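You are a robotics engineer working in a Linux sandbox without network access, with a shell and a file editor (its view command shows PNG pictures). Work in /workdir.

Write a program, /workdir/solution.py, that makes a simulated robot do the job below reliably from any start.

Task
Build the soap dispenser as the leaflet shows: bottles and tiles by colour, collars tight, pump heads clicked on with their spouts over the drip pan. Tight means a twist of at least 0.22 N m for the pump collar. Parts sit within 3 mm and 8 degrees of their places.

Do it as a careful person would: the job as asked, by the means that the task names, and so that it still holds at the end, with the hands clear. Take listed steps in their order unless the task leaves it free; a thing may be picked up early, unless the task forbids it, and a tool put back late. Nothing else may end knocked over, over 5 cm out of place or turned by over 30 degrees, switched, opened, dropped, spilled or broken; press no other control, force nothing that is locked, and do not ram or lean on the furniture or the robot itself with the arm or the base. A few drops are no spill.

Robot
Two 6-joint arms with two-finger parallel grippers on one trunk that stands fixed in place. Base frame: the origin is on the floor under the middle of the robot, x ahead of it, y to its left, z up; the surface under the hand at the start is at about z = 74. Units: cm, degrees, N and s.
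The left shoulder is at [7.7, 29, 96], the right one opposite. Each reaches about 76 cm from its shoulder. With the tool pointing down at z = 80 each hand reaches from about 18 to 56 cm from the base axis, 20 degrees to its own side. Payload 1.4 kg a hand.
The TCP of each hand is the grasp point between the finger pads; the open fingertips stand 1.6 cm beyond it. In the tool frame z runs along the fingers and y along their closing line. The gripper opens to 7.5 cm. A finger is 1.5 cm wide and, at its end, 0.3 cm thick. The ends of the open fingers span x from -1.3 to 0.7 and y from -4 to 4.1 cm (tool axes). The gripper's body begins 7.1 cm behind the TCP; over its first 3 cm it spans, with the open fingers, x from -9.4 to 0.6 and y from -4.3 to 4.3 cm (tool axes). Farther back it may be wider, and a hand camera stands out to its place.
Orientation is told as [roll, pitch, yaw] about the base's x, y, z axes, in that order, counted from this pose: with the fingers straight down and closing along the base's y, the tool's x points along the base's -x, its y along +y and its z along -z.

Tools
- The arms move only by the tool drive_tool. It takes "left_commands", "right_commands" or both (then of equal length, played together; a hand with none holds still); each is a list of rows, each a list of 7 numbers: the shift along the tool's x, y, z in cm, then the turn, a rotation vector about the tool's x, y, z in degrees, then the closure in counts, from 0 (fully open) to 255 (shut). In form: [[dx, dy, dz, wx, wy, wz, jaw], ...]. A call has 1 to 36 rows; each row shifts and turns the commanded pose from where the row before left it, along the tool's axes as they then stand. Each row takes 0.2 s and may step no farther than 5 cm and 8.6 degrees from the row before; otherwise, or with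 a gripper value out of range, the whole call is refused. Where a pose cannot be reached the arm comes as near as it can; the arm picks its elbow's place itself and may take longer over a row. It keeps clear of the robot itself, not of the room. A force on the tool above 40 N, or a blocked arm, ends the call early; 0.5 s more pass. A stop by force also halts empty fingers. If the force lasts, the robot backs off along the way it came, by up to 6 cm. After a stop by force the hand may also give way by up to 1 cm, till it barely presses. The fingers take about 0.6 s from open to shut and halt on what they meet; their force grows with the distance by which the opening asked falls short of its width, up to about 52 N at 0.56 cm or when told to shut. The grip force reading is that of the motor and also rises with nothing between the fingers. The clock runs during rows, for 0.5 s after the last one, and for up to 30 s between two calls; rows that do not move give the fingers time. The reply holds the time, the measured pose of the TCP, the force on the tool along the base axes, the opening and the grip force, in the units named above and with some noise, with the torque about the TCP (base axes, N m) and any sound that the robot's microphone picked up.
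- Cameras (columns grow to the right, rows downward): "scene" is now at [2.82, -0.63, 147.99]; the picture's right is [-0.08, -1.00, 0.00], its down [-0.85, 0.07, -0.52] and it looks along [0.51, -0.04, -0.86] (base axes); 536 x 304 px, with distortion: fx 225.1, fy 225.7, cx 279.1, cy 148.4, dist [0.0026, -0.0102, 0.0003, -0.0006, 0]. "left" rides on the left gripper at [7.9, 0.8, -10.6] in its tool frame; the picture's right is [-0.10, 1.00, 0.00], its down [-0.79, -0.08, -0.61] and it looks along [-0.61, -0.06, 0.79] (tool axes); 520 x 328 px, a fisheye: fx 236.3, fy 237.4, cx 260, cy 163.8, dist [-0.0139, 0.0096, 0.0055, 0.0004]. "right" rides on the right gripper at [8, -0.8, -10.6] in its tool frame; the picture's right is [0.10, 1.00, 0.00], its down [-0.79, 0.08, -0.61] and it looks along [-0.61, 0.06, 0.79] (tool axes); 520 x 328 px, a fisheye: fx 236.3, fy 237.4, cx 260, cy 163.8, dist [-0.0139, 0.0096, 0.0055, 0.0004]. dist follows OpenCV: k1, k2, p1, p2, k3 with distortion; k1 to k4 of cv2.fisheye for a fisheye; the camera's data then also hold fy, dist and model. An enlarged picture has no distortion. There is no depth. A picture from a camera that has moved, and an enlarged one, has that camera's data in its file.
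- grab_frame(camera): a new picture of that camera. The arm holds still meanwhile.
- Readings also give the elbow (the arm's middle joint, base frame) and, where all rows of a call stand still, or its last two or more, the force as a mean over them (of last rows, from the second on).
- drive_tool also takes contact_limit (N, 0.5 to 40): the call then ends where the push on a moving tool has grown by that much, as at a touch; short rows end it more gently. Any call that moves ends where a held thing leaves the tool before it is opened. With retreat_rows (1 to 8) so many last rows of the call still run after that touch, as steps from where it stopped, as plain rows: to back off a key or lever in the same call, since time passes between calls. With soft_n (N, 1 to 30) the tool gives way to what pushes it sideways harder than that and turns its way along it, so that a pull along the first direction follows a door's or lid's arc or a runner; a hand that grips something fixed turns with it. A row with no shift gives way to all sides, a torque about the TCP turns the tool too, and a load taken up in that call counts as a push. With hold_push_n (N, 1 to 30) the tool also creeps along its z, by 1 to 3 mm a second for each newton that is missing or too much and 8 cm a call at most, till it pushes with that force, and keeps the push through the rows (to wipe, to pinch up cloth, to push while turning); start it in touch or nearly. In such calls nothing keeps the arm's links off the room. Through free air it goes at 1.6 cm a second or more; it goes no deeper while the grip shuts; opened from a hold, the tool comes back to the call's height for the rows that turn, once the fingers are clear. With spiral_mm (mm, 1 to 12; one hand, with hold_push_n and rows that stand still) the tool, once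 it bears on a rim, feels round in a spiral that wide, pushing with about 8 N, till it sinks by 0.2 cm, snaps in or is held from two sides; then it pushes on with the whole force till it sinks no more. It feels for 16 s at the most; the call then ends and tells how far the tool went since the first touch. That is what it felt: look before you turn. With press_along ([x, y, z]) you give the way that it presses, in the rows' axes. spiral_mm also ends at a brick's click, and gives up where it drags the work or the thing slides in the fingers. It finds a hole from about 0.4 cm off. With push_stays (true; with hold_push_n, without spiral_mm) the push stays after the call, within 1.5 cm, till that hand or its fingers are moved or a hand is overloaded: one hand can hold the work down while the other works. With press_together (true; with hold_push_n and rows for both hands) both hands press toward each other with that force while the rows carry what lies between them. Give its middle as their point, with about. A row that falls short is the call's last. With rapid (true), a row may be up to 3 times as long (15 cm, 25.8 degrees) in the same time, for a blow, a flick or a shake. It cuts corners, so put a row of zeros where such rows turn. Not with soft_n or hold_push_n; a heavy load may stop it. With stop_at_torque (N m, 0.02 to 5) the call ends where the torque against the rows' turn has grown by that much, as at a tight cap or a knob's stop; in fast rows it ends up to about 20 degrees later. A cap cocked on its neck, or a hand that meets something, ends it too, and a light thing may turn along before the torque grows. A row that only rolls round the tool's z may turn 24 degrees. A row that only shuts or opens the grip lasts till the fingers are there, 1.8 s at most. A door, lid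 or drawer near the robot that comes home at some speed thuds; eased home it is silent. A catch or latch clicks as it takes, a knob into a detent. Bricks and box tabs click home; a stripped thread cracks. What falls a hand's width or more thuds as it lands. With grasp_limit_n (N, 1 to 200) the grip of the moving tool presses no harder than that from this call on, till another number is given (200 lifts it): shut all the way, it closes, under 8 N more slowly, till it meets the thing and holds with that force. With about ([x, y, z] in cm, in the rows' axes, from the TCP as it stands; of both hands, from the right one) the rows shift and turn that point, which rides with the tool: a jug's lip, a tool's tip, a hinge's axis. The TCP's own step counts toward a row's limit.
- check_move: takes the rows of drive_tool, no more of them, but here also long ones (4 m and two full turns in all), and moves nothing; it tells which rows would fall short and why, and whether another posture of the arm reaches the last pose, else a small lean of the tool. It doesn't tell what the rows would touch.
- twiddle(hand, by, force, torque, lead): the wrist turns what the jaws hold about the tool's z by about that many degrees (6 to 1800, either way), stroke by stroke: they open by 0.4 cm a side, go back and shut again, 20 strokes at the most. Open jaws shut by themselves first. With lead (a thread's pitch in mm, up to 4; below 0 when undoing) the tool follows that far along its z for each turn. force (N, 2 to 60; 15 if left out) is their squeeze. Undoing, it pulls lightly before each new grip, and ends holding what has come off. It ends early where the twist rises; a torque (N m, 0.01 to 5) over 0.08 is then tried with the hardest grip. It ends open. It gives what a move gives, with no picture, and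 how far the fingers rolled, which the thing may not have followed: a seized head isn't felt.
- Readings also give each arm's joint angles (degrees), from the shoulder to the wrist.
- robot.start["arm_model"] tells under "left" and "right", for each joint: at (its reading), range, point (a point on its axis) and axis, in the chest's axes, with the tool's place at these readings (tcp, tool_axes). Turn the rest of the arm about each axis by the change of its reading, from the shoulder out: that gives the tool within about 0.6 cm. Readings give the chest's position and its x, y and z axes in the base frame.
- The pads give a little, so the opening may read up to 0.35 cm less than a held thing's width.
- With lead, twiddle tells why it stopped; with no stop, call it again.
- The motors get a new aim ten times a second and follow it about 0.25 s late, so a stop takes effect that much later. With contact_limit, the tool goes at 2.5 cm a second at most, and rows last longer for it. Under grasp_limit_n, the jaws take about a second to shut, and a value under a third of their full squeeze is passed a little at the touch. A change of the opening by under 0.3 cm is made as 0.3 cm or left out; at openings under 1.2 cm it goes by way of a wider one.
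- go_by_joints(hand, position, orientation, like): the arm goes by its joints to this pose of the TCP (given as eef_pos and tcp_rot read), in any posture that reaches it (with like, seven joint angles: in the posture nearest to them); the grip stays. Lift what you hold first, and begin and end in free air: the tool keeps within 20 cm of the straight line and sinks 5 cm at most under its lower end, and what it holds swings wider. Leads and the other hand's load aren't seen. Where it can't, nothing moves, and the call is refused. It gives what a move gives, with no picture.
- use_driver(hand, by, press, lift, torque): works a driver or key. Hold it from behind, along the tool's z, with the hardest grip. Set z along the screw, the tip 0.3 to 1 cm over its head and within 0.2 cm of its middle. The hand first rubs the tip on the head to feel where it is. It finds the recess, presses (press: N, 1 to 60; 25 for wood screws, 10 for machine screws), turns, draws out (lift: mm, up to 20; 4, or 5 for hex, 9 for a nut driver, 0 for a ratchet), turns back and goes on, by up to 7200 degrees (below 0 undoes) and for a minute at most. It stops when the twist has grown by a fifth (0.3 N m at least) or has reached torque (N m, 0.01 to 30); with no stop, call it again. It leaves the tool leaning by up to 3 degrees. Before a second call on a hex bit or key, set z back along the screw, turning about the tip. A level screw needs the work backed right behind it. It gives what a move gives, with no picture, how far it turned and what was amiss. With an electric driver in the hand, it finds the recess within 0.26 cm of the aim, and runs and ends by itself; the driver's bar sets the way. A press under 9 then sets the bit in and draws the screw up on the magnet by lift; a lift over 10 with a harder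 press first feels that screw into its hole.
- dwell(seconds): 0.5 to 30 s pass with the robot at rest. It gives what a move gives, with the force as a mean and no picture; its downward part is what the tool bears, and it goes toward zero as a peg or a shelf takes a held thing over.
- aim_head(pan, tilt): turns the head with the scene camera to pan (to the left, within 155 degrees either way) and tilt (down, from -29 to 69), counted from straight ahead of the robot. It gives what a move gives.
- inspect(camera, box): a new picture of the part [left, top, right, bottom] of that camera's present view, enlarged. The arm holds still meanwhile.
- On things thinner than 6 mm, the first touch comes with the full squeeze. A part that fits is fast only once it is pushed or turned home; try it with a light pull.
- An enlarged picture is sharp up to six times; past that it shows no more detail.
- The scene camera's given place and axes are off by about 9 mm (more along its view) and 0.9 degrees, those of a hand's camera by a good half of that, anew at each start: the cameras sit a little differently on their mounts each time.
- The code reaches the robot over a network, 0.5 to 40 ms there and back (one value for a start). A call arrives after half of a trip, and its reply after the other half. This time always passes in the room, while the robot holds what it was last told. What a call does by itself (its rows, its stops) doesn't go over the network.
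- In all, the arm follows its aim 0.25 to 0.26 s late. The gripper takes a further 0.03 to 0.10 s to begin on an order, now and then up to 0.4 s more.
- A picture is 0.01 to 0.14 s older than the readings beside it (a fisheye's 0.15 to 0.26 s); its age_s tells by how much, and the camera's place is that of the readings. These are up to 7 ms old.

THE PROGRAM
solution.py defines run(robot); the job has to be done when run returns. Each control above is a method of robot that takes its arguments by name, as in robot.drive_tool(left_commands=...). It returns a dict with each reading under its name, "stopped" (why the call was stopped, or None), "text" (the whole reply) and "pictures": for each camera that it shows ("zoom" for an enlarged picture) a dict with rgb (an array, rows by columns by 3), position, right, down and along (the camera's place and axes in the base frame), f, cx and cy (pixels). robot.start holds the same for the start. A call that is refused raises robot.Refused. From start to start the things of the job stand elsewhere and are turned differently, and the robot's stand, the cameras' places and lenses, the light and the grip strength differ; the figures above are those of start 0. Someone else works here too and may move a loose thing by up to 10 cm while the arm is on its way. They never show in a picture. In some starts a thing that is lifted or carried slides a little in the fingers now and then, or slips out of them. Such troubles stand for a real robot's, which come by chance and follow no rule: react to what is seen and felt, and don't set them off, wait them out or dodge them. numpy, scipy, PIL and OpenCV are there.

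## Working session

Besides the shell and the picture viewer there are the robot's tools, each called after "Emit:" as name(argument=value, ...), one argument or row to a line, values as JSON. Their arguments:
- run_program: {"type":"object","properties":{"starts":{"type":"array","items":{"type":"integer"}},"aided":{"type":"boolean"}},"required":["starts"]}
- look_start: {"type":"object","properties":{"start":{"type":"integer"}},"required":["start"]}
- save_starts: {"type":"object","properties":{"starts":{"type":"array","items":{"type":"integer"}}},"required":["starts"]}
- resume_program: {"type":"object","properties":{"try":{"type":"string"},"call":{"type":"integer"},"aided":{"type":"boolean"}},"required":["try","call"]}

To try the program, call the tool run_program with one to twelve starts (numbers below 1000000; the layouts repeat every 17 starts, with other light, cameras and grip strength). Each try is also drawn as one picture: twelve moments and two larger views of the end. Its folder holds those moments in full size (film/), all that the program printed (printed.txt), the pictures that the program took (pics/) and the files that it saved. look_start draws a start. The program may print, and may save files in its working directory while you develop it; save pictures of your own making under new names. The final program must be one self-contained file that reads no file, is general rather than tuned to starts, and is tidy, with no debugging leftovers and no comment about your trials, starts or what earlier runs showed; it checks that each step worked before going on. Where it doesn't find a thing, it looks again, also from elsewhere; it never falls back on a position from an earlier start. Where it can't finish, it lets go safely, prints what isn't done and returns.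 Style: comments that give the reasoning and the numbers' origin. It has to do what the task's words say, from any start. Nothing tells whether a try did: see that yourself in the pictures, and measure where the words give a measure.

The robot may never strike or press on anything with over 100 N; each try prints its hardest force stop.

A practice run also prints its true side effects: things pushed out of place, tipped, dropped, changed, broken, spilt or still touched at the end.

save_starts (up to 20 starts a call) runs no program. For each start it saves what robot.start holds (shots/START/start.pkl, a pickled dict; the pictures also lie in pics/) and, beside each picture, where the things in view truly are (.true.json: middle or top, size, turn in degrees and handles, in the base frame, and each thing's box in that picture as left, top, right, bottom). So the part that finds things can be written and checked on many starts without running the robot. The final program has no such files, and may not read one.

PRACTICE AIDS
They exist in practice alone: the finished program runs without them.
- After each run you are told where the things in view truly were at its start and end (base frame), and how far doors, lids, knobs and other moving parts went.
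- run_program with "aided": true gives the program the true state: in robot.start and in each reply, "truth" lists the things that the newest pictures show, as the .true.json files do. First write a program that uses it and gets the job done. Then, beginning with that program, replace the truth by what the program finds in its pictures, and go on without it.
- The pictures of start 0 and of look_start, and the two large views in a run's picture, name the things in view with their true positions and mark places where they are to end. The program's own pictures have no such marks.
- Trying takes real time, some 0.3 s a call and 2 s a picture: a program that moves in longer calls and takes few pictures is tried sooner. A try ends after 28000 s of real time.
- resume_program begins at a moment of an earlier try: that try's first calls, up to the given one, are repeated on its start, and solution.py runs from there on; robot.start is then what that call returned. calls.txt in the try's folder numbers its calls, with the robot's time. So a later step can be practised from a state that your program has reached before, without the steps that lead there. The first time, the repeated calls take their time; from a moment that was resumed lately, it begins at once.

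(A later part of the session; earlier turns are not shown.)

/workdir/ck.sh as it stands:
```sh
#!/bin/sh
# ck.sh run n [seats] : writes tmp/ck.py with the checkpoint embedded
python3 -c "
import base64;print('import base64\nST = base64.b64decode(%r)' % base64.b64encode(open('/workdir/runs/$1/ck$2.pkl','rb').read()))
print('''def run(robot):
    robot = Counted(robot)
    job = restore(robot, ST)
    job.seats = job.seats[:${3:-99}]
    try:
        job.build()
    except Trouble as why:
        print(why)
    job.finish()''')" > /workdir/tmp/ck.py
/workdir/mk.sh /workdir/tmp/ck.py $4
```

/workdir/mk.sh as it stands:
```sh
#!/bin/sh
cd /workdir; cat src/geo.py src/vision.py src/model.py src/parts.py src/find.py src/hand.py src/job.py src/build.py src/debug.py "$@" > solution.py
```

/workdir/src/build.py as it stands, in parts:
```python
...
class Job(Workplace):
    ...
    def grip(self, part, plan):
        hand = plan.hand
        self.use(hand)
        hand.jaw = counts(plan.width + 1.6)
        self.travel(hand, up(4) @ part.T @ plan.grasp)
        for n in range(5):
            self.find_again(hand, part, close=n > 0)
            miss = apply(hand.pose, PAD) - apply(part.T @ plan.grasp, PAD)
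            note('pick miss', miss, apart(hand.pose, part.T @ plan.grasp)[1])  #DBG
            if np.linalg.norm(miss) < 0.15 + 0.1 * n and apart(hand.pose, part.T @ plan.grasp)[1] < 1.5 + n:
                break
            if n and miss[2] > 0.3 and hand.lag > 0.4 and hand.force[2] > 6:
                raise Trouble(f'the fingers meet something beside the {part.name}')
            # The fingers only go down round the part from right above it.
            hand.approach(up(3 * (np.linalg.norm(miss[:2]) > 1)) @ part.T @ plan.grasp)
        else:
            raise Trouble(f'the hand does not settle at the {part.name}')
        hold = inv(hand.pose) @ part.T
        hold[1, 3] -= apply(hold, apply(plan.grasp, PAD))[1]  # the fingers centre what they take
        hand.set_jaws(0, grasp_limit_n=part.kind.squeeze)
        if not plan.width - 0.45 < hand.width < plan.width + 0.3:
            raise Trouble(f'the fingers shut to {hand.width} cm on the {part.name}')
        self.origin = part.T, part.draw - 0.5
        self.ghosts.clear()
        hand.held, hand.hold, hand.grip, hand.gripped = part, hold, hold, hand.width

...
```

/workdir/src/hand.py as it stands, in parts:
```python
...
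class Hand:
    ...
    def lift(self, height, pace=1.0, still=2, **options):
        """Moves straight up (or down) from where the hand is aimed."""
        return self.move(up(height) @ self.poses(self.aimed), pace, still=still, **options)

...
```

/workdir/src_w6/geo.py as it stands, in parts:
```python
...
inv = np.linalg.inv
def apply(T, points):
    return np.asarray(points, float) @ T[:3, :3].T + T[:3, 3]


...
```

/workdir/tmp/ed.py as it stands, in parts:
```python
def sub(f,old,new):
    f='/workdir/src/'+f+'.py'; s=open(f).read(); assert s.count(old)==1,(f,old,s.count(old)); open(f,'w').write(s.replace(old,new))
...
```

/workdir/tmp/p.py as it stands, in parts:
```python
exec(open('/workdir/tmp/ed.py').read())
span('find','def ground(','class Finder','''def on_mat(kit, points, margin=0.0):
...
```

```bash
cd /workdir && cat src/vision.py
```

```text
# ----------------------------------------------------------------------------
# Seeing: solids are projected into pictures and moved until their outlines fit
# ----------------------------------------------------------------------------

# Typical colours (RGB). Only ratios across an edge are used, so exposure and colour cast drop
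# out. None stands for a look that cannot be foretold (mirrors, holes, the room).
PAINTS = dict(other=None, chrome=None, mat=(140, 102, 74), table=(165, 158, 136),
              marble=(190, 188, 180), dark=(56, 56, 58), green=(55, 150, 80), pink=(225, 135, 175),
              orange=(230, 130, 48), white=(205, 205, 205), wood=(205, 172, 110),
              steel=(165, 165, 165))
COLOURS = ('green', 'pink', 'orange')
PAINT = {name: i for i, name in enumerate(PAINTS)}
# How much a surface's brightness and its two colour ratios vary with shading (logarithms).
SHADING = np.array([0.35, 0.09, 0.09])


def tint(rgb):
    """Brightness, red/green and blue/green as logarithms; the 12 calms the grain in the dark."""
    c = np.log(np.asarray(rgb, np.float32) + 12)
    return np.stack([c.mean(-1), c[..., 0] - c[..., 1], c[..., 2] - c[..., 1]], -1)


TINTS = np.array([tint(c) if c else [np.nan] * 3 for c in PAINTS.values()])


class Solid:
    """A convex solid, with points spread along its edges. A mute one only hides things."""

    def __init__(self, corners, paint, mute=False, spacing=0.25):
        self.corners = np.asarray(corners, float)
        self.paint, self.mute = PAINT[paint], mute
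        hull = ConvexHull(self.corners)
        faces = hull.equations
        self.planes = np.unique(faces.round(6), axis=0)
        self.box = np.array(list(itertools.product(*zip(self.corners.min(0), self.corners.max(0)))))
        self.middle = self.box.mean(0)
        self.radius = np.linalg.norm(self.corners - self.middle, axis=1).max()
        f, k = np.nonzero(hull.neighbors > np.arange(len(faces))[:, None])
        g = hull.neighbors[f, k]
        bent = (faces[f, :3] * faces[g, :3]).sum(1) < 0.99999
        f, g, k = f[bent], g[bent], k[bent]
        a, b = hull.simplices[f, (k + 1) % 3], hull.simplices[f, (k + 2) % 3]
        length = np.linalg.norm(self.corners[b] - self.corners[a], axis=1)
        count = np.maximum(1, (length / spacing).round().astype(int))
        edge = np.repeat(np.arange(len(a)), count)
        self.share = (np.concatenate([np.arange(n) for n in count]) + 0.5) / count[edge]
        self.ends = a[edge], b[edge]
        step = self.corners[b[edge]] - self.corners[a[edge]]
        self.points = self.corners[a[edge]] + self.share[:, None] * step
        self.tangents = step / length[edge, None]
        self.lengths = (length / count)[edge]
        self.normals = faces[f[edge], :3], faces[g[edge], :3]
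        self.sharp = (self.normals[0] * self.normals[1]).sum(1) < 0.6

    def hit(self, eye, rays):
        """How far along each unit ray the solid is met (inf for a miss)."""
        depth = np.full(len(rays), np.inf)
        to = self.middle - eye
        near = np.nonzero(to @ to - np.maximum(rays @ to, 0) ** 2 < self.radius ** 2)[0]
        if len(near):
            slope = rays[near] @ self.planes[:, :3].T
            slope[np.abs(slope) < 1e-9] = 1e-9
            t = -(self.planes[:, :3] @ eye + self.planes[:, 3]) / slope
            enter = np.where(slope < 0, t, -np.inf).max(1)
            leave = np.where(slope > 0, t, np.inf).min(1)
            depth[near] = np.where((enter < leave) & (enter > 0), enter, np.inf)
        return depth

    def distance(self, points):
        """How far the points lie outside the solid (somewhat more off its edges)."""
        return (points @ self.planes[:, :3].T + self.planes[:, 3]).max(-1)


def clearance(points, bodies, enough=2.0):
    """For each set of points (sets x points x 3): its distance from the bodies, up to enough."""
    flat = points.reshape(-1, 3)
    gap = np.full(len(flat), enough)
    for solids, T in bodies:
        corners = apply(T, np.vstack([s.box for s in solids]))
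        near = np.nonzero(((flat > corners.min(0) - enough) & (flat < corners.max(0) + enough)).all(1))[0]
        local = apply(inv(T), flat[near])
        for s in solids if len(near) else ():
            close = ((local > s.box[0] - enough) & (local < s.box[-1] + enough)).all(1)
            gap[near[close]] = np.minimum(gap[near[close]], s.distance(local[close]))
    return gap.reshape(points.shape[:-1]).min(-1)


def cast(bodies, eye, rays):
    """Distance to, paint of and number of the first body (solids, pose) along each ray."""
    depth = np.full(len(rays), np.inf)
    paint, owner = np.zeros(len(rays), int), np.full(len(rays), -1)
    for n, (solids, T) in enumerate(bodies):
        local_eye, local_rays = apply(inv(T), eye), rays @ T[:3, :3]
        for solid in solids:
            d = solid.hit(local_eye, local_rays)
            first = d < depth
            depth[first], paint[first], owner[first] = d[first], solid.paint, n
    return depth, paint, owner


class View:
    """A picture with its lens; T is the camera's pose (x right, y down, z along the view)."""

    def __init__(self, picture, T=None):
        self.rgb = np.ascontiguousarray(picture['rgb'])
        self.image = cv2.GaussianBlur(self.rgb.astype(np.float32), (0, 0), 0.7)
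        u, _, vt = np.linalg.svd(np.array([picture[k] for k in ('right', 'down', 'along')], float).T)
        self.T = pose(picture['position'], u @ vt) if T is None else T
        self.focal = np.array([picture['f'], picture.get('fy', picture['f'])], float)
        self.centre = np.array([picture['cx'], picture['cy']], float) - 0.5  # to pixel middles
        self.fisheye = picture.get('model') == 'fisheye'
        self.dist = np.array(picture.get('dist', np.zeros(5)), float)
        self.size = np.array(self.rgb.shape[1::-1])

    def project(self, points):
        P = apply(inv(self.T), points)
        k = self.dist
        if self.fisheye:
            r = np.hypot(P[..., 0], P[..., 1]) + 1e-9
            t = np.arctan2(r, P[..., 2])
            t = t * (1 + t ** 2 * (k[0] + t ** 2 * (k[1] + t ** 2 * (k[2] + t ** 2 * k[3]))))
            return P[..., :2] * (t / r)[..., None] * self.focal + self.centre
        x, y = np.moveaxis(P[..., :2] / np.maximum(P[..., 2:], 1e-3), -1, 0)
        r2 = np.minimum(x * x + y * y, 2.5)
        gain = 1 + r2 * (k[0] + r2 * (k[1] + r2 * k[4]))
        xy = np.stack([x * gain + 2 * k[2] * x * y + k[3] * (r2 + 2 * x * x),
                       y * gain + 2 * k[3] * x * y + k[2] * (r2 + 2 * y * y)], -1)
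        return xy * self.focal + self.centre

    def rays(self, pixels):
        """Unit directions (base frame) through pixels."""
        xy = (np.asarray(pixels, float).reshape(-1, 2) - self.centre) / self.focal
        k = self.dist
        if self.fisheye:
            t = bent = np.linalg.norm(xy, axis=1) + 1e-9
            for _ in range(8):
                t = bent / (1 + t ** 2 * (k[0] + t ** 2 * (k[1] + t ** 2 * (k[2] + t ** 2 * k[3]))))
            d = np.c_[xy * (np.sin(t) / bent)[:, None], np.cos(t)]
        else:
            if k.any():
                xy = cv2.undistortPoints(xy[:, None], np.eye(3), k)[:, 0]
            d = np.c_[xy, np.ones(len(xy))]
        return (d / np.linalg.norm(d, axis=1)[:, None]) @ self.T[:3, :3].T

    def shows(self, pixels, margin=3):
        inside = ((pixels > margin) & (pixels < self.size - 1 - margin)).all(-1)
        if self.fisheye:  # the picture is black outside a circle as wide as itself
            inside &= np.linalg.norm(pixels - self.centre, axis=-1) < self.size[0] / 2 - 12
        return inside


def outline(view, bodies, others, creases=False, gap=5.0, whole=False):
    """The points, about gap pixels apart, at which the bodies should show an edge in the view:
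    their rims, and on request the creases between two faces and what lies off the picture."""
    eye, parts = view.T[:3, 3], []
    for n, (solids, T) in enumerate(bodies):
        local_eye = apply(inv(T), eye)
        for s in solids:
            if s.mute:
                continue
            sight = s.points - local_eye
            a, b = ((normal * sight).sum(1) for normal in s.normals)
            crease = creases & s.sharp & (a < 0) & (b < 0)
            k = np.nonzero((a * b < 0) | crease)[0]
            out = s.normals[0][k] * np.abs(b[k, None]) - s.normals[1][k] * (a * np.sign(b))[k, None]
            parts.append(np.c_[apply(T, s.points[k]), s.tangents[k] @ T[:3, :3].T, out @ T[:3, :3].T,
                               s.lengths[k], np.tile([s.paint, n], (len(k), 1)), crease[k]])
    rows = np.vstack(parts)
    rows = rows[view.shows(view.project(rows[:, :3])) | whole]
    P, out = rows[:, :3], rows[:, 6:9] / np.linalg.norm(rows[:, 6:9], axis=1)[:, None]
    uv = view.project(P)
    along = (view.project(P + 0.01 * rows[:, 3:6]) - uv) / 0.01
    span = np.linalg.norm(along, axis=1) + 1e-9
    across = np.c_[along[:, 1], -along[:, 0]] / span[:, None]
    across *= np.sign(((view.project(P + 0.01 * out) - uv) * across).sum(1))[:, None]
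    # Thin the points out where they crowd in the picture.
    run = np.floor(np.cumsum(np.minimum(span * rows[:, 9] / gap, 1)))
    keep = np.diff(run, prepend=0) > 0
    rows, uv, across = rows[keep], uv[keep], across[keep]
    n = len(rows)
    if n:
        probes = np.vstack([uv - 0.3 * across, uv - 2 * across, uv + 0.7 * across, uv + 2.5 * across])
        depth, paint, owner = (a.reshape(4, n) for a in cast(bodies + others, eye, view.rays(probes)))
        distance = np.linalg.norm(rows[:, :3] - eye, axis=1)
        own = rows[:, 10].astype(int)
        rim = (paint[2] != own) & (depth[2] > distance - 0.25)
        crease = (owner[2] == rows[:, 11]) & (np.abs(depth[[0, 2]] - distance).max(0) < 0.15)
        keep = ((paint[0] == own) & (paint[1] == own) & (owner[0] == rows[:, 11]) & (paint[2] == paint[3])
                & (depth[0] > distance - 0.6) & np.where(rows[:, 12] > 0, crease, rim))
        rows, uv, across, beyond = rows[keep], uv[keep], across[keep], paint[2][keep]
    else:
        beyond = np.zeros(0, int)
    return dict(points=rows[:, :3], uv=uv, across=across, paint=rows[:, 10].astype(int),
                beyond=beyond, body=rows[:, 11].astype(int), crease=rows[:, 12] > 0)


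def edge_marks(view, edges, reach):
    """For each outline point and each pixel step across it (-reach..reach): how well the picture
    shows the expected edge there (0..1), and that edge's exact offset."""
    steps = np.arange(-reach - 3, reach + 4, dtype=np.float32)
    line = edges['uv'][:, None] + steps[:, None] * edges['across'][:, None]
    side = edges['across'][:, None, ::-1] * [1, -1]
    colour = sum(cv2.remap(view.image, (line + k * side).astype(np.float32), None, cv2.INTER_LINEAR,
                           borderMode=cv2.BORDER_REPLICATE) for k in (-1.5, 0, 1.5)) / 3
    slope = np.linalg.norm(colour[:, 2:] - colour[:, :-2], axis=2)
    before, here, after = slope[:, 1:-3], slope[:, 2:-2], slope[:, 3:-1]
    peak = (here >= before) & (here > after) & view.shows(line[:, 3:-3])
    offset = steps[3:-3] + np.clip(0.5 * (after - before) / (2 * here - before - after + 1e-6), -0.5, 0.5)
    tints = tint(colour)
    inner, outer = tints[:, 1:-5], tints[:, 5:-1]
    expected = TINTS[edges['beyond']] - TINTS[edges['paint']]
    contrast = ((expected / SHADING) ** 2).sum(1)
    known = np.nan_to_num(contrast) > 2
    weights = np.nan_to_num(expected / SHADING ** 2 / np.maximum(contrast, 1e-6)[:, None])
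    right_way = np.clip((((outer - inner) * weights[:, None]).sum(2) - 0.1) / 0.35, 0, 1)
    # The inner side should have about the solid's own colour, whatever lies beyond it.
    unlike = np.linalg.norm((np.array([inner, outer]) - TINTS[edges['paint']][:, None]) / [1.3, 0.4, 0.4], axis=3)
    like = np.clip(2 - 1.2 * np.nan_to_num(unlike), 0.15, 1)
    marks = np.clip((here - 4) / 14, 0, 1) * like[0] * np.where(known[:, None], right_way, 0.7)
    # A crease is a fainter step between two shades of the solid's colour.
    crease = edges['crease']
    marks[crease] = (0.8 * np.clip((here - 2) / 6, 0, 1) * like[0] * like[1])[crease]
    # A vivid solid is told by its hue alone (1 for its own, 0 for grey), which light and shade hardly
    # change. Gloss can pale a face to 0.2, so a rim also has to have the background's hue beyond it.
    vivid = np.isin(edges['paint'], [PAINT[c] for c in COLOURS])
    hue = TINTS[edges['paint'][vivid], None, 1:]
    inside, outside, background = ((x[vivid, :, 1:] * hue).sum(2) / (hue ** 2).sum(2)
                                   for x in (inner, outer, TINTS[edges['beyond'], None]))
    rim = (np.clip((inside - outside - 0.08) / 0.17, 0, 1) * np.clip((inside - 0.1) / 0.2, 0, 1) * np.clip((0.85 - outside) / 0.2, 0, 1)
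           * np.clip((np.nan_to_num(background, nan=0.15) + 0.5 - outside) / 0.35, 0.3, 1))
    fold = np.clip((np.minimum(inside, outside) - 0.05) / 0.15, 0, 1) * np.clip((np.maximum(inside, outside) - 0.4) / 0.2, 0, 1)
    marks[vivid] = np.clip((here[vivid] - 2) / 8, 0, 1) * np.where(crease[vivid, None], 0.9 * fold, rim)
    return peak * marks, offset


def nudge(delta, pivot):
    """The motion by delta (cm, degrees) in the frame pivot, as a transform of the base frame."""
    return pivot @ twist(delta) @ inv(pivot)


def sensitivity(view, edges, pivot):
    """Pixels that each outline point moves across its edge per unit of nudge."""
    return np.stack([((view.project(apply(nudge(0.01 * unit, pivot), edges['points'])) - edges['uv'])
                      * edges['across']).sum(1) / 0.01 for unit in np.eye(6)], 1)


def spread(sigma):
    return np.diag(np.asarray(sigma, float) ** 2)


class Fit:
    """Moves bodies as one until their outlines lie on the views' edges.

    prior is the covariance of that motion in the frame pivot. Results: motion; cov; support, the
    share of the expected rim that is there; weakest, that share among the edges that fix the worst
    fixed sideways shift (a long thing's ends); shown, the points that should be in view;
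    count, those that were found; score, to compare fits.
    """
    PIXEL_ERROR = 2.0  # an edge is good to half a pixel, but the 16 or so points along it err alike

    def __init__(self, views, bodies, others, pivot, prior, small=False, rounds=3, tries=3000):
        # A small part needs its creases too, as a glossy face can look like the background.
        self.caution = 0.008 if small else 0.004
        self.pivot, self.delta, self.cov = pivot, np.zeros(6), prior
        self.support = self.weakest = self.count = self.score = 0
        self.firmness = np.linalg.inv(prior + 1e-10 * np.eye(6))
        for n in range(rounds):
            moved = [(solids, self.motion @ T) for solids, T in bodies]
            seen = [(v, outline(v, moved, others, small)) for v in views]
            self.seen = seen = [(v, e) for v, e in seen if len(e['uv'])]
            self.shown = sum(len(e['uv']) for _, e in seen)
            if self.shown < 8:
                self.score, self.cov = 0, prior
                return
            J = np.vstack([sensitivity(v, e, self.motion @ pivot) for v, e in seen])
            scatter = np.percentile(np.sqrt(np.einsum('ij,jk,ik->i', J, prior, J)), 85)
            reach = int(np.clip(3 * scatter + 3, 5, (60, 12, 5)[min(n, 2)]))
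            marks, offsets = (np.vstack(x) for x in zip(*(edge_marks(v, e, reach) for v, e in seen)))
            starts = self.search(J, marks, prior, tries) if n == 0 else [np.zeros(6)]
            widths = (3, 2, 1.4, 1, 1) if n < 2 else (1.2, 1, 0.8, 0.8)
            best = max((self.settle(J, marks, offsets, step, widths) for step in starts),
                       key=lambda result: result[0])
            self.score, step, self.cov, self.found = best
            self.delta = self.delta + step
        rim = ~np.concatenate([e['crease'] for _, e in seen])
        self.support, self.count = self.found[rim].sum() / max(rim.sum(), 1), int(self.found.sum())
        expected, there = (rows.T @ rows + np.eye(2) for rows in (J[rim, :2], J[rim & self.found, :2]))
        self.weakest = np.linalg.eigvals(np.linalg.solve(expected, there)).real.min()

    @property
    def motion(self):
        return nudge(self.delta, self.pivot)

    def search(self, J, marks, prior, tries):
        """Good starting motions: random ones are scored, and the best are varied ever less."""
        rng = np.random.default_rng(0)
        some = rng.permutation(len(J))[:300]
        J, marks = J[some].astype(np.float32), marks[some].astype(np.float32)
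        reach = marks.shape[1] // 2
        root = np.linalg.cholesky(prior + 1e-10 * np.eye(6))
        # Later rounds vary each direction by about the same number of pixels.
        stiffness = J.T @ J / len(J)
        pool = np.vstack([np.zeros(6), rng.standard_normal((tries, 6)) @ root.T])
        for width in (max(reach / 8, 2.5), max(reach / 14, 2), 2, 1.5):
            blurred = np.zeros((len(J), 2 * reach + 3), np.float32)
            for k in range(-int(2 * width), int(2 * width) + 1):
                lo, hi = max(0, k), 2 * reach + 1 + min(0, k)
                part = blurred[:, 1 + lo:1 + hi]
                np.maximum(part, marks[:, lo - k:hi - k] * math.exp(-0.5 * (k / width) ** 2), out=part)
            where = np.clip(np.rint(pool.astype(np.float32) @ J.T) + reach + 1, 0, 2 * reach + 2)
            score = blurred[np.arange(len(J)), where.astype(int)].mean(1)
            score -= self.caution * np.einsum('ij,jk,ik->i', pool, self.firmness, pool)
            best = pool[np.argsort(-score)[:40]]
            vary = np.linalg.cholesky(np.linalg.inv(3 * self.firmness + 3 * stiffness / width ** 2))
            pool = np.repeat(best, tries // 80, axis=0)
            pool = np.vstack([best, pool + rng.standard_normal(pool.shape) @ vary.T])
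        return [np.zeros(6), *best[[0, 3, 10, 25, 39]]]

    def settle(self, J, marks, offsets, step, widths):
        """Least squares on the likeliest edge near each point, with ever less tolerance."""
        rows = np.arange(len(J))
        for width in widths:
            miss = offsets - (J @ step)[:, None]
            likely = marks / (1 + (miss / (1.5 * width)) ** 2) ** 2
            pick = likely.argmax(1)
            w = likely[rows, pick]
            scale = 1 / self.PIXEL_ERROR ** 2
            cov = np.linalg.inv(self.firmness + scale * (J.T * w) @ J)
            step = cov @ (scale * (J.T * w) @ offsets[rows, pick] - self.firmness @ self.delta)
        total = self.delta + step
        found = (marks * (np.abs(offsets - (J @ step)[:, None]) < 1.5)).max(1) > 0.2
        return w.mean() - self.caution * total @ self.firmness @ total, step, cov, found
```

```bash
cd /workdir && python3 - <<'E'
exec(open('/workdir/tmp/ed.py').read())
sub('build.py','''        hold = inv(hand.pose) @ part.T
        hold[1, 3] -=''','''        if np.ptp(apply(part.T, part.points)[:, 2]) < 1:  # so flat a thing is only caught by tips that touch the ground
            for _ in range(5):
                if hand.lag < 0.6 and hand.force[2] < 6:
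                    hand.lift(-0.25)
        hold = inv(hand.pose) @ part.T
        hold[1, 3] -=''')
E
./ck.sh 024_start25 172 4; (python3 -u tmp/t22.py x 1 3 7 8 10 > tmp/reg1.txt 2>&1; python3 -u tmp/t22.py x 11 12 13 14 > tmp/reg2.txt 2>&1) > /dev/null 2>&1 &
cat tmp/t21.py | head -20
```

```text
exec(open('tmp/load.py').read())
import time
class Rep:
    def __init__(s,d): s.d=d; s.k=0
    def grab_frame(s,camera): return s.d['whole']
    def inspect(s,camera,box):
        i,j=divmod(s.k,2); s.k+=1; return s.d['head'][j*3+i]
def truth_of(d):
    tr={}
    for r in d['head']+[d['whole']]+[h[3] for h in d['hand']]:
        for t in r['truth']: tr[(t['name'],round(t['centre'][0]),round(t['centre'][1]))]=t
    return list(tr.values())
def data(s): return pickle.load(open(glob.glob(f'runs/01[56]_start{s}/data.pkl')[0],'rb'))
if __name__=='__main__':
  for s in map(int,sys.argv[1:]):
    d=data(s); t=time.time(); v=panorama(Rep(d)); T0=v.T
    r=find_kit(v); Y=[t for t in truth_of(d) if 'yoke' in t['name']][0]['centre']
    print(s, r and (r[0][:3,3]-(Y[0]+14.5,Y[1],74.9), yaw_of(r[0]), r[1]), untwist(inv(T0)@v.T), round(time.time()-t,1), len(truth_of(d)))
    cv2.imwrite(f'tmp/pano{s}.jpg',v.rgb[...,::-1])Traceback (most recent call last):
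  File "<stdin>", line 2, in <module>
  File "<string>", line 2, in sub
FileNotFoundError: [Errno 2] No such file or directory: '/workdir/src/build.py.py'
```

Emit:
resume_program(
  try="024_start25",
  call=172,
  aided=true,
)

```text
start 25: the program ran to its end; ended at 426 s after 101 calls; force stops 0; side effects: none; picture: runs/027_start25/film.png
truly, at the start (base frame, cm): green refill bottle middle [49.4, 20.4, 80.2], turned -103.0 degrees; green name tile middle [42.5, 7.4, 76.4], turned -90.0 degrees; pump insert middle [55.5, -30.5, 82.1], turned -90.0 degrees; pink refill bottle middle [50.5, 8.5, 80.2], turned 116.0 degrees; pink name tile middle [42.5, 23.0, 76.4], turned -90.0 degrees; pump insert middle [55.5, -36.0, 82.1], turned -90.0 degrees; orange refill bottle middle [64.0, 26.3, 79.7], turned 129.0 degrees; orange name tile middle [42.5, 15.2, 76.4], turned -90.0 degrees; pump insert middle [55.5, -41.5, 82.1], turned -90.0 degrees; black yoke middle [38.0, -10.0, 76.2], turned -90.0 degrees; steel drip pan middle [33.3, 19.7, 75.6], turned 66.0 degrees; pump collar middle [46.3, -26.8, 75.9], turned 125.0 degrees; pump head middle [30.3, -26.7, 75.8], turned -9.0 degrees; pump collar middle [44.9, -34.9, 75.9], turned 77.0 degrees; pump head middle [35.9, -36.0, 75.8], turned -90.0 degrees; pump collar middle [39.6, -48.1, 75.9], turned -98.0 degrees
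truly, at the end (base frame, cm): green refill bottle middle [49.4, 20.4, 80.2], turned -103.0 degrees; green name tile middle [48.7, -3.5, 78.0], turned -89.0 degrees; pump insert middle [55.5, -30.5, 82.1], turned -90.0 degrees; pink refill bottle middle [50.5, 8.5, 80.2], turned 116.0 degrees; pink name tile middle [48.7, -10.0, 78.0], turned -90.0 degrees; pump insert middle [55.5, -36.0, 82.1], turned -90.0 degrees; orange refill bottle middle [64.0, 26.2, 79.7], turned 129.0 degrees; orange name tile middle [36.0, 11.9, 75.1], turned -43.0 degrees; pump insert middle [55.5, -41.5, 82.1], turned -90.0 degrees; black yoke middle [38.0, -10.0, 76.2], turned -90.0 degrees; steel drip pan middle [33.3, 19.7, 75.6], turned 66.0 degrees; pump collar middle [46.3, -26.8, 75.9], turned 125.0 degrees; pump head middle [30.3, -26.7, 75.8], turned -9.0 degrees; pump collar middle [44.9, -34.9, 75.9], turned 77.0 degrees; pump head middle [35.9, -36.0, 75.8], turned -90.0 degrees; pump collar middle [39.6, -48.1, 75.9], turned -98.0 degrees
orange tile: the fingers shut to 0.0 cm on the orange tile
orange tile: the fingers shut to 0.0 cm on the orange tile
orange tile: the fingers shut to 0.0 cm on the orange tile
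orange tile: the fingers shut to 0.0 cm on the orange tile
orange tile: the fingers shut to 0.0 cm on the orange tile
Not done: orange tile, drip pan
```

```bash
cd /workdir && cat tmp/ed.py && python3 - <<'E'
exec(open('/workdir/tmp/ed.py').read())
sub('build','''        hold = inv(hand.pose) @ part.T
        hold[1, 3] -=''','''        if np.ptp(apply(part.T, part.points)[:, 2]) < 1:  # so flat a thing is only caught by tips that touch the ground
            for _ in range(5):
                if hand.lag < 0.6 and hand.force[2] < 6:
                    hand.lift(-0.25)
        hold = inv(hand.pose) @ part.T
        hold[1, 3] -=''')
E
./ck.sh 024_start25 172 4; grep -c "so flat" solution.py
```

```text
def sub(f,old,new):
    f='/workdir/src/'+f+'.py'; s=open(f).read(); assert s.count(old)==1,(f,old,s.count(old)); open(f,'w').write(s.replace(old,new))
def span(f,a,b,new):
    f='/workdir/src/'+f+'.py'; s=open(f).read(); assert s.count(a)==1,(a,s.count(a)); i=s.index(a); j=s.index(b,i); open(f,'w').write(s[:i]+new+s[j:])
1
```

Emit:
resume_program(
  try="024_start25",
  call=172,
  aided=true,
)

```text
start 25: the program ran to its end; ended at 618 s after 176 calls; force stops 0; side effects: none; picture: runs/028_start25/film.png
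truly, at the start (base frame, cm): green refill bottle middle [49.4, 20.4, 80.2], turned -103.0 degrees; green name tile middle [42.5, 7.4, 76.4], turned -90.0 degrees; pump insert middle [55.5, -30.5, 82.1], turned -90.0 degrees; pink refill bottle middle [50.5, 8.5, 80.2], turned 116.0 degrees; pink name tile middle [42.5, 23.0, 76.4], turned -90.0 degrees; pump insert middle [55.5, -36.0, 82.1], turned -90.0 degrees; orange refill bottle middle [64.0, 26.3, 79.7], turned 129.0 degrees; orange name tile middle [42.5, 15.2, 76.4], turned -90.0 degrees; pump insert middle [55.5, -41.5, 82.1], turned -90.0 degrees; black yoke middle [38.0, -10.0, 76.2], turned -90.0 degrees; steel drip pan middle [33.3, 19.7, 75.6], turned 66.0 degrees; pump collar middle [46.3, -26.8, 75.9], turned 125.0 degrees; pump head middle [30.3, -26.7, 75.8], turned -9.0 degrees; pump collar middle [44.9, -34.9, 75.9], turned 77.0 degrees; pump head middle [35.9, -36.0, 75.8], turned -90.0 degrees; pump collar middle [39.6, -48.1, 75.9], turned -98.0 degrees
truly, at the end (base frame, cm): green refill bottle middle [49.4, 20.4, 80.2], turned -103.0 degrees; green name tile middle [48.8, -3.5, 78.0], turned -89.0 degrees; pump insert middle [55.5, -30.5, 82.1], turned -90.0 degrees; pink refill bottle middle [50.5, 8.5, 80.2], turned 116.0 degrees; pink name tile middle [48.8, -10.0, 78.0], turned -90.0 degrees; pump insert middle [55.7, -36.2, 82.1], turned -79.0 degrees; orange refill bottle middle [64.1, 26.2, 79.7], turned 129.0 degrees; orange name tile middle [32.2, -31.9, 75.1], turned -142.0 degrees; pump insert middle [55.5, -41.5, 82.1], turned -90.0 degrees; black yoke middle [38.1, -10.0, 76.2], turned -90.0 degrees; steel drip pan middle [33.4, 19.7, 75.6], turned 66.0 degrees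; pump collar middle [46.3, -26.8, 75.9], turned 125.0 degrees; pump head middle [30.4, -26.7, 75.8], turned -8.0 degrees; pump collar middle [44.9, -34.9, 75.9], turned 77.0 degrees; pump head middle [35.8, -36.0, 75.8], turned -90.0 degrees; pump collar middle [39.6, -48.1, 75.9], turned -99.0 degrees
orange tile: the arm was stopped on its way: stopped in row 28 (right hand): the arm was blocked (forearm on something outside); the commanded pose is now the measured one
orange tile: it is not to be seen where it was put
orange tile: the arm was stopped: stopped in row 5 (right hand): the arm was blocked (forearm on something outside); the commanded pose is now the measured one
orange tile: it is not to be seen where it was put
orange tile: the orange tile is not where it was
orange tile: no hand can take it there
orange tile: no hand can take it there
orange tile: no hand can take it there
orange tile: no hand can take it there
orange tile: no hand can take it there
Not done: orange tile, drip pan
```

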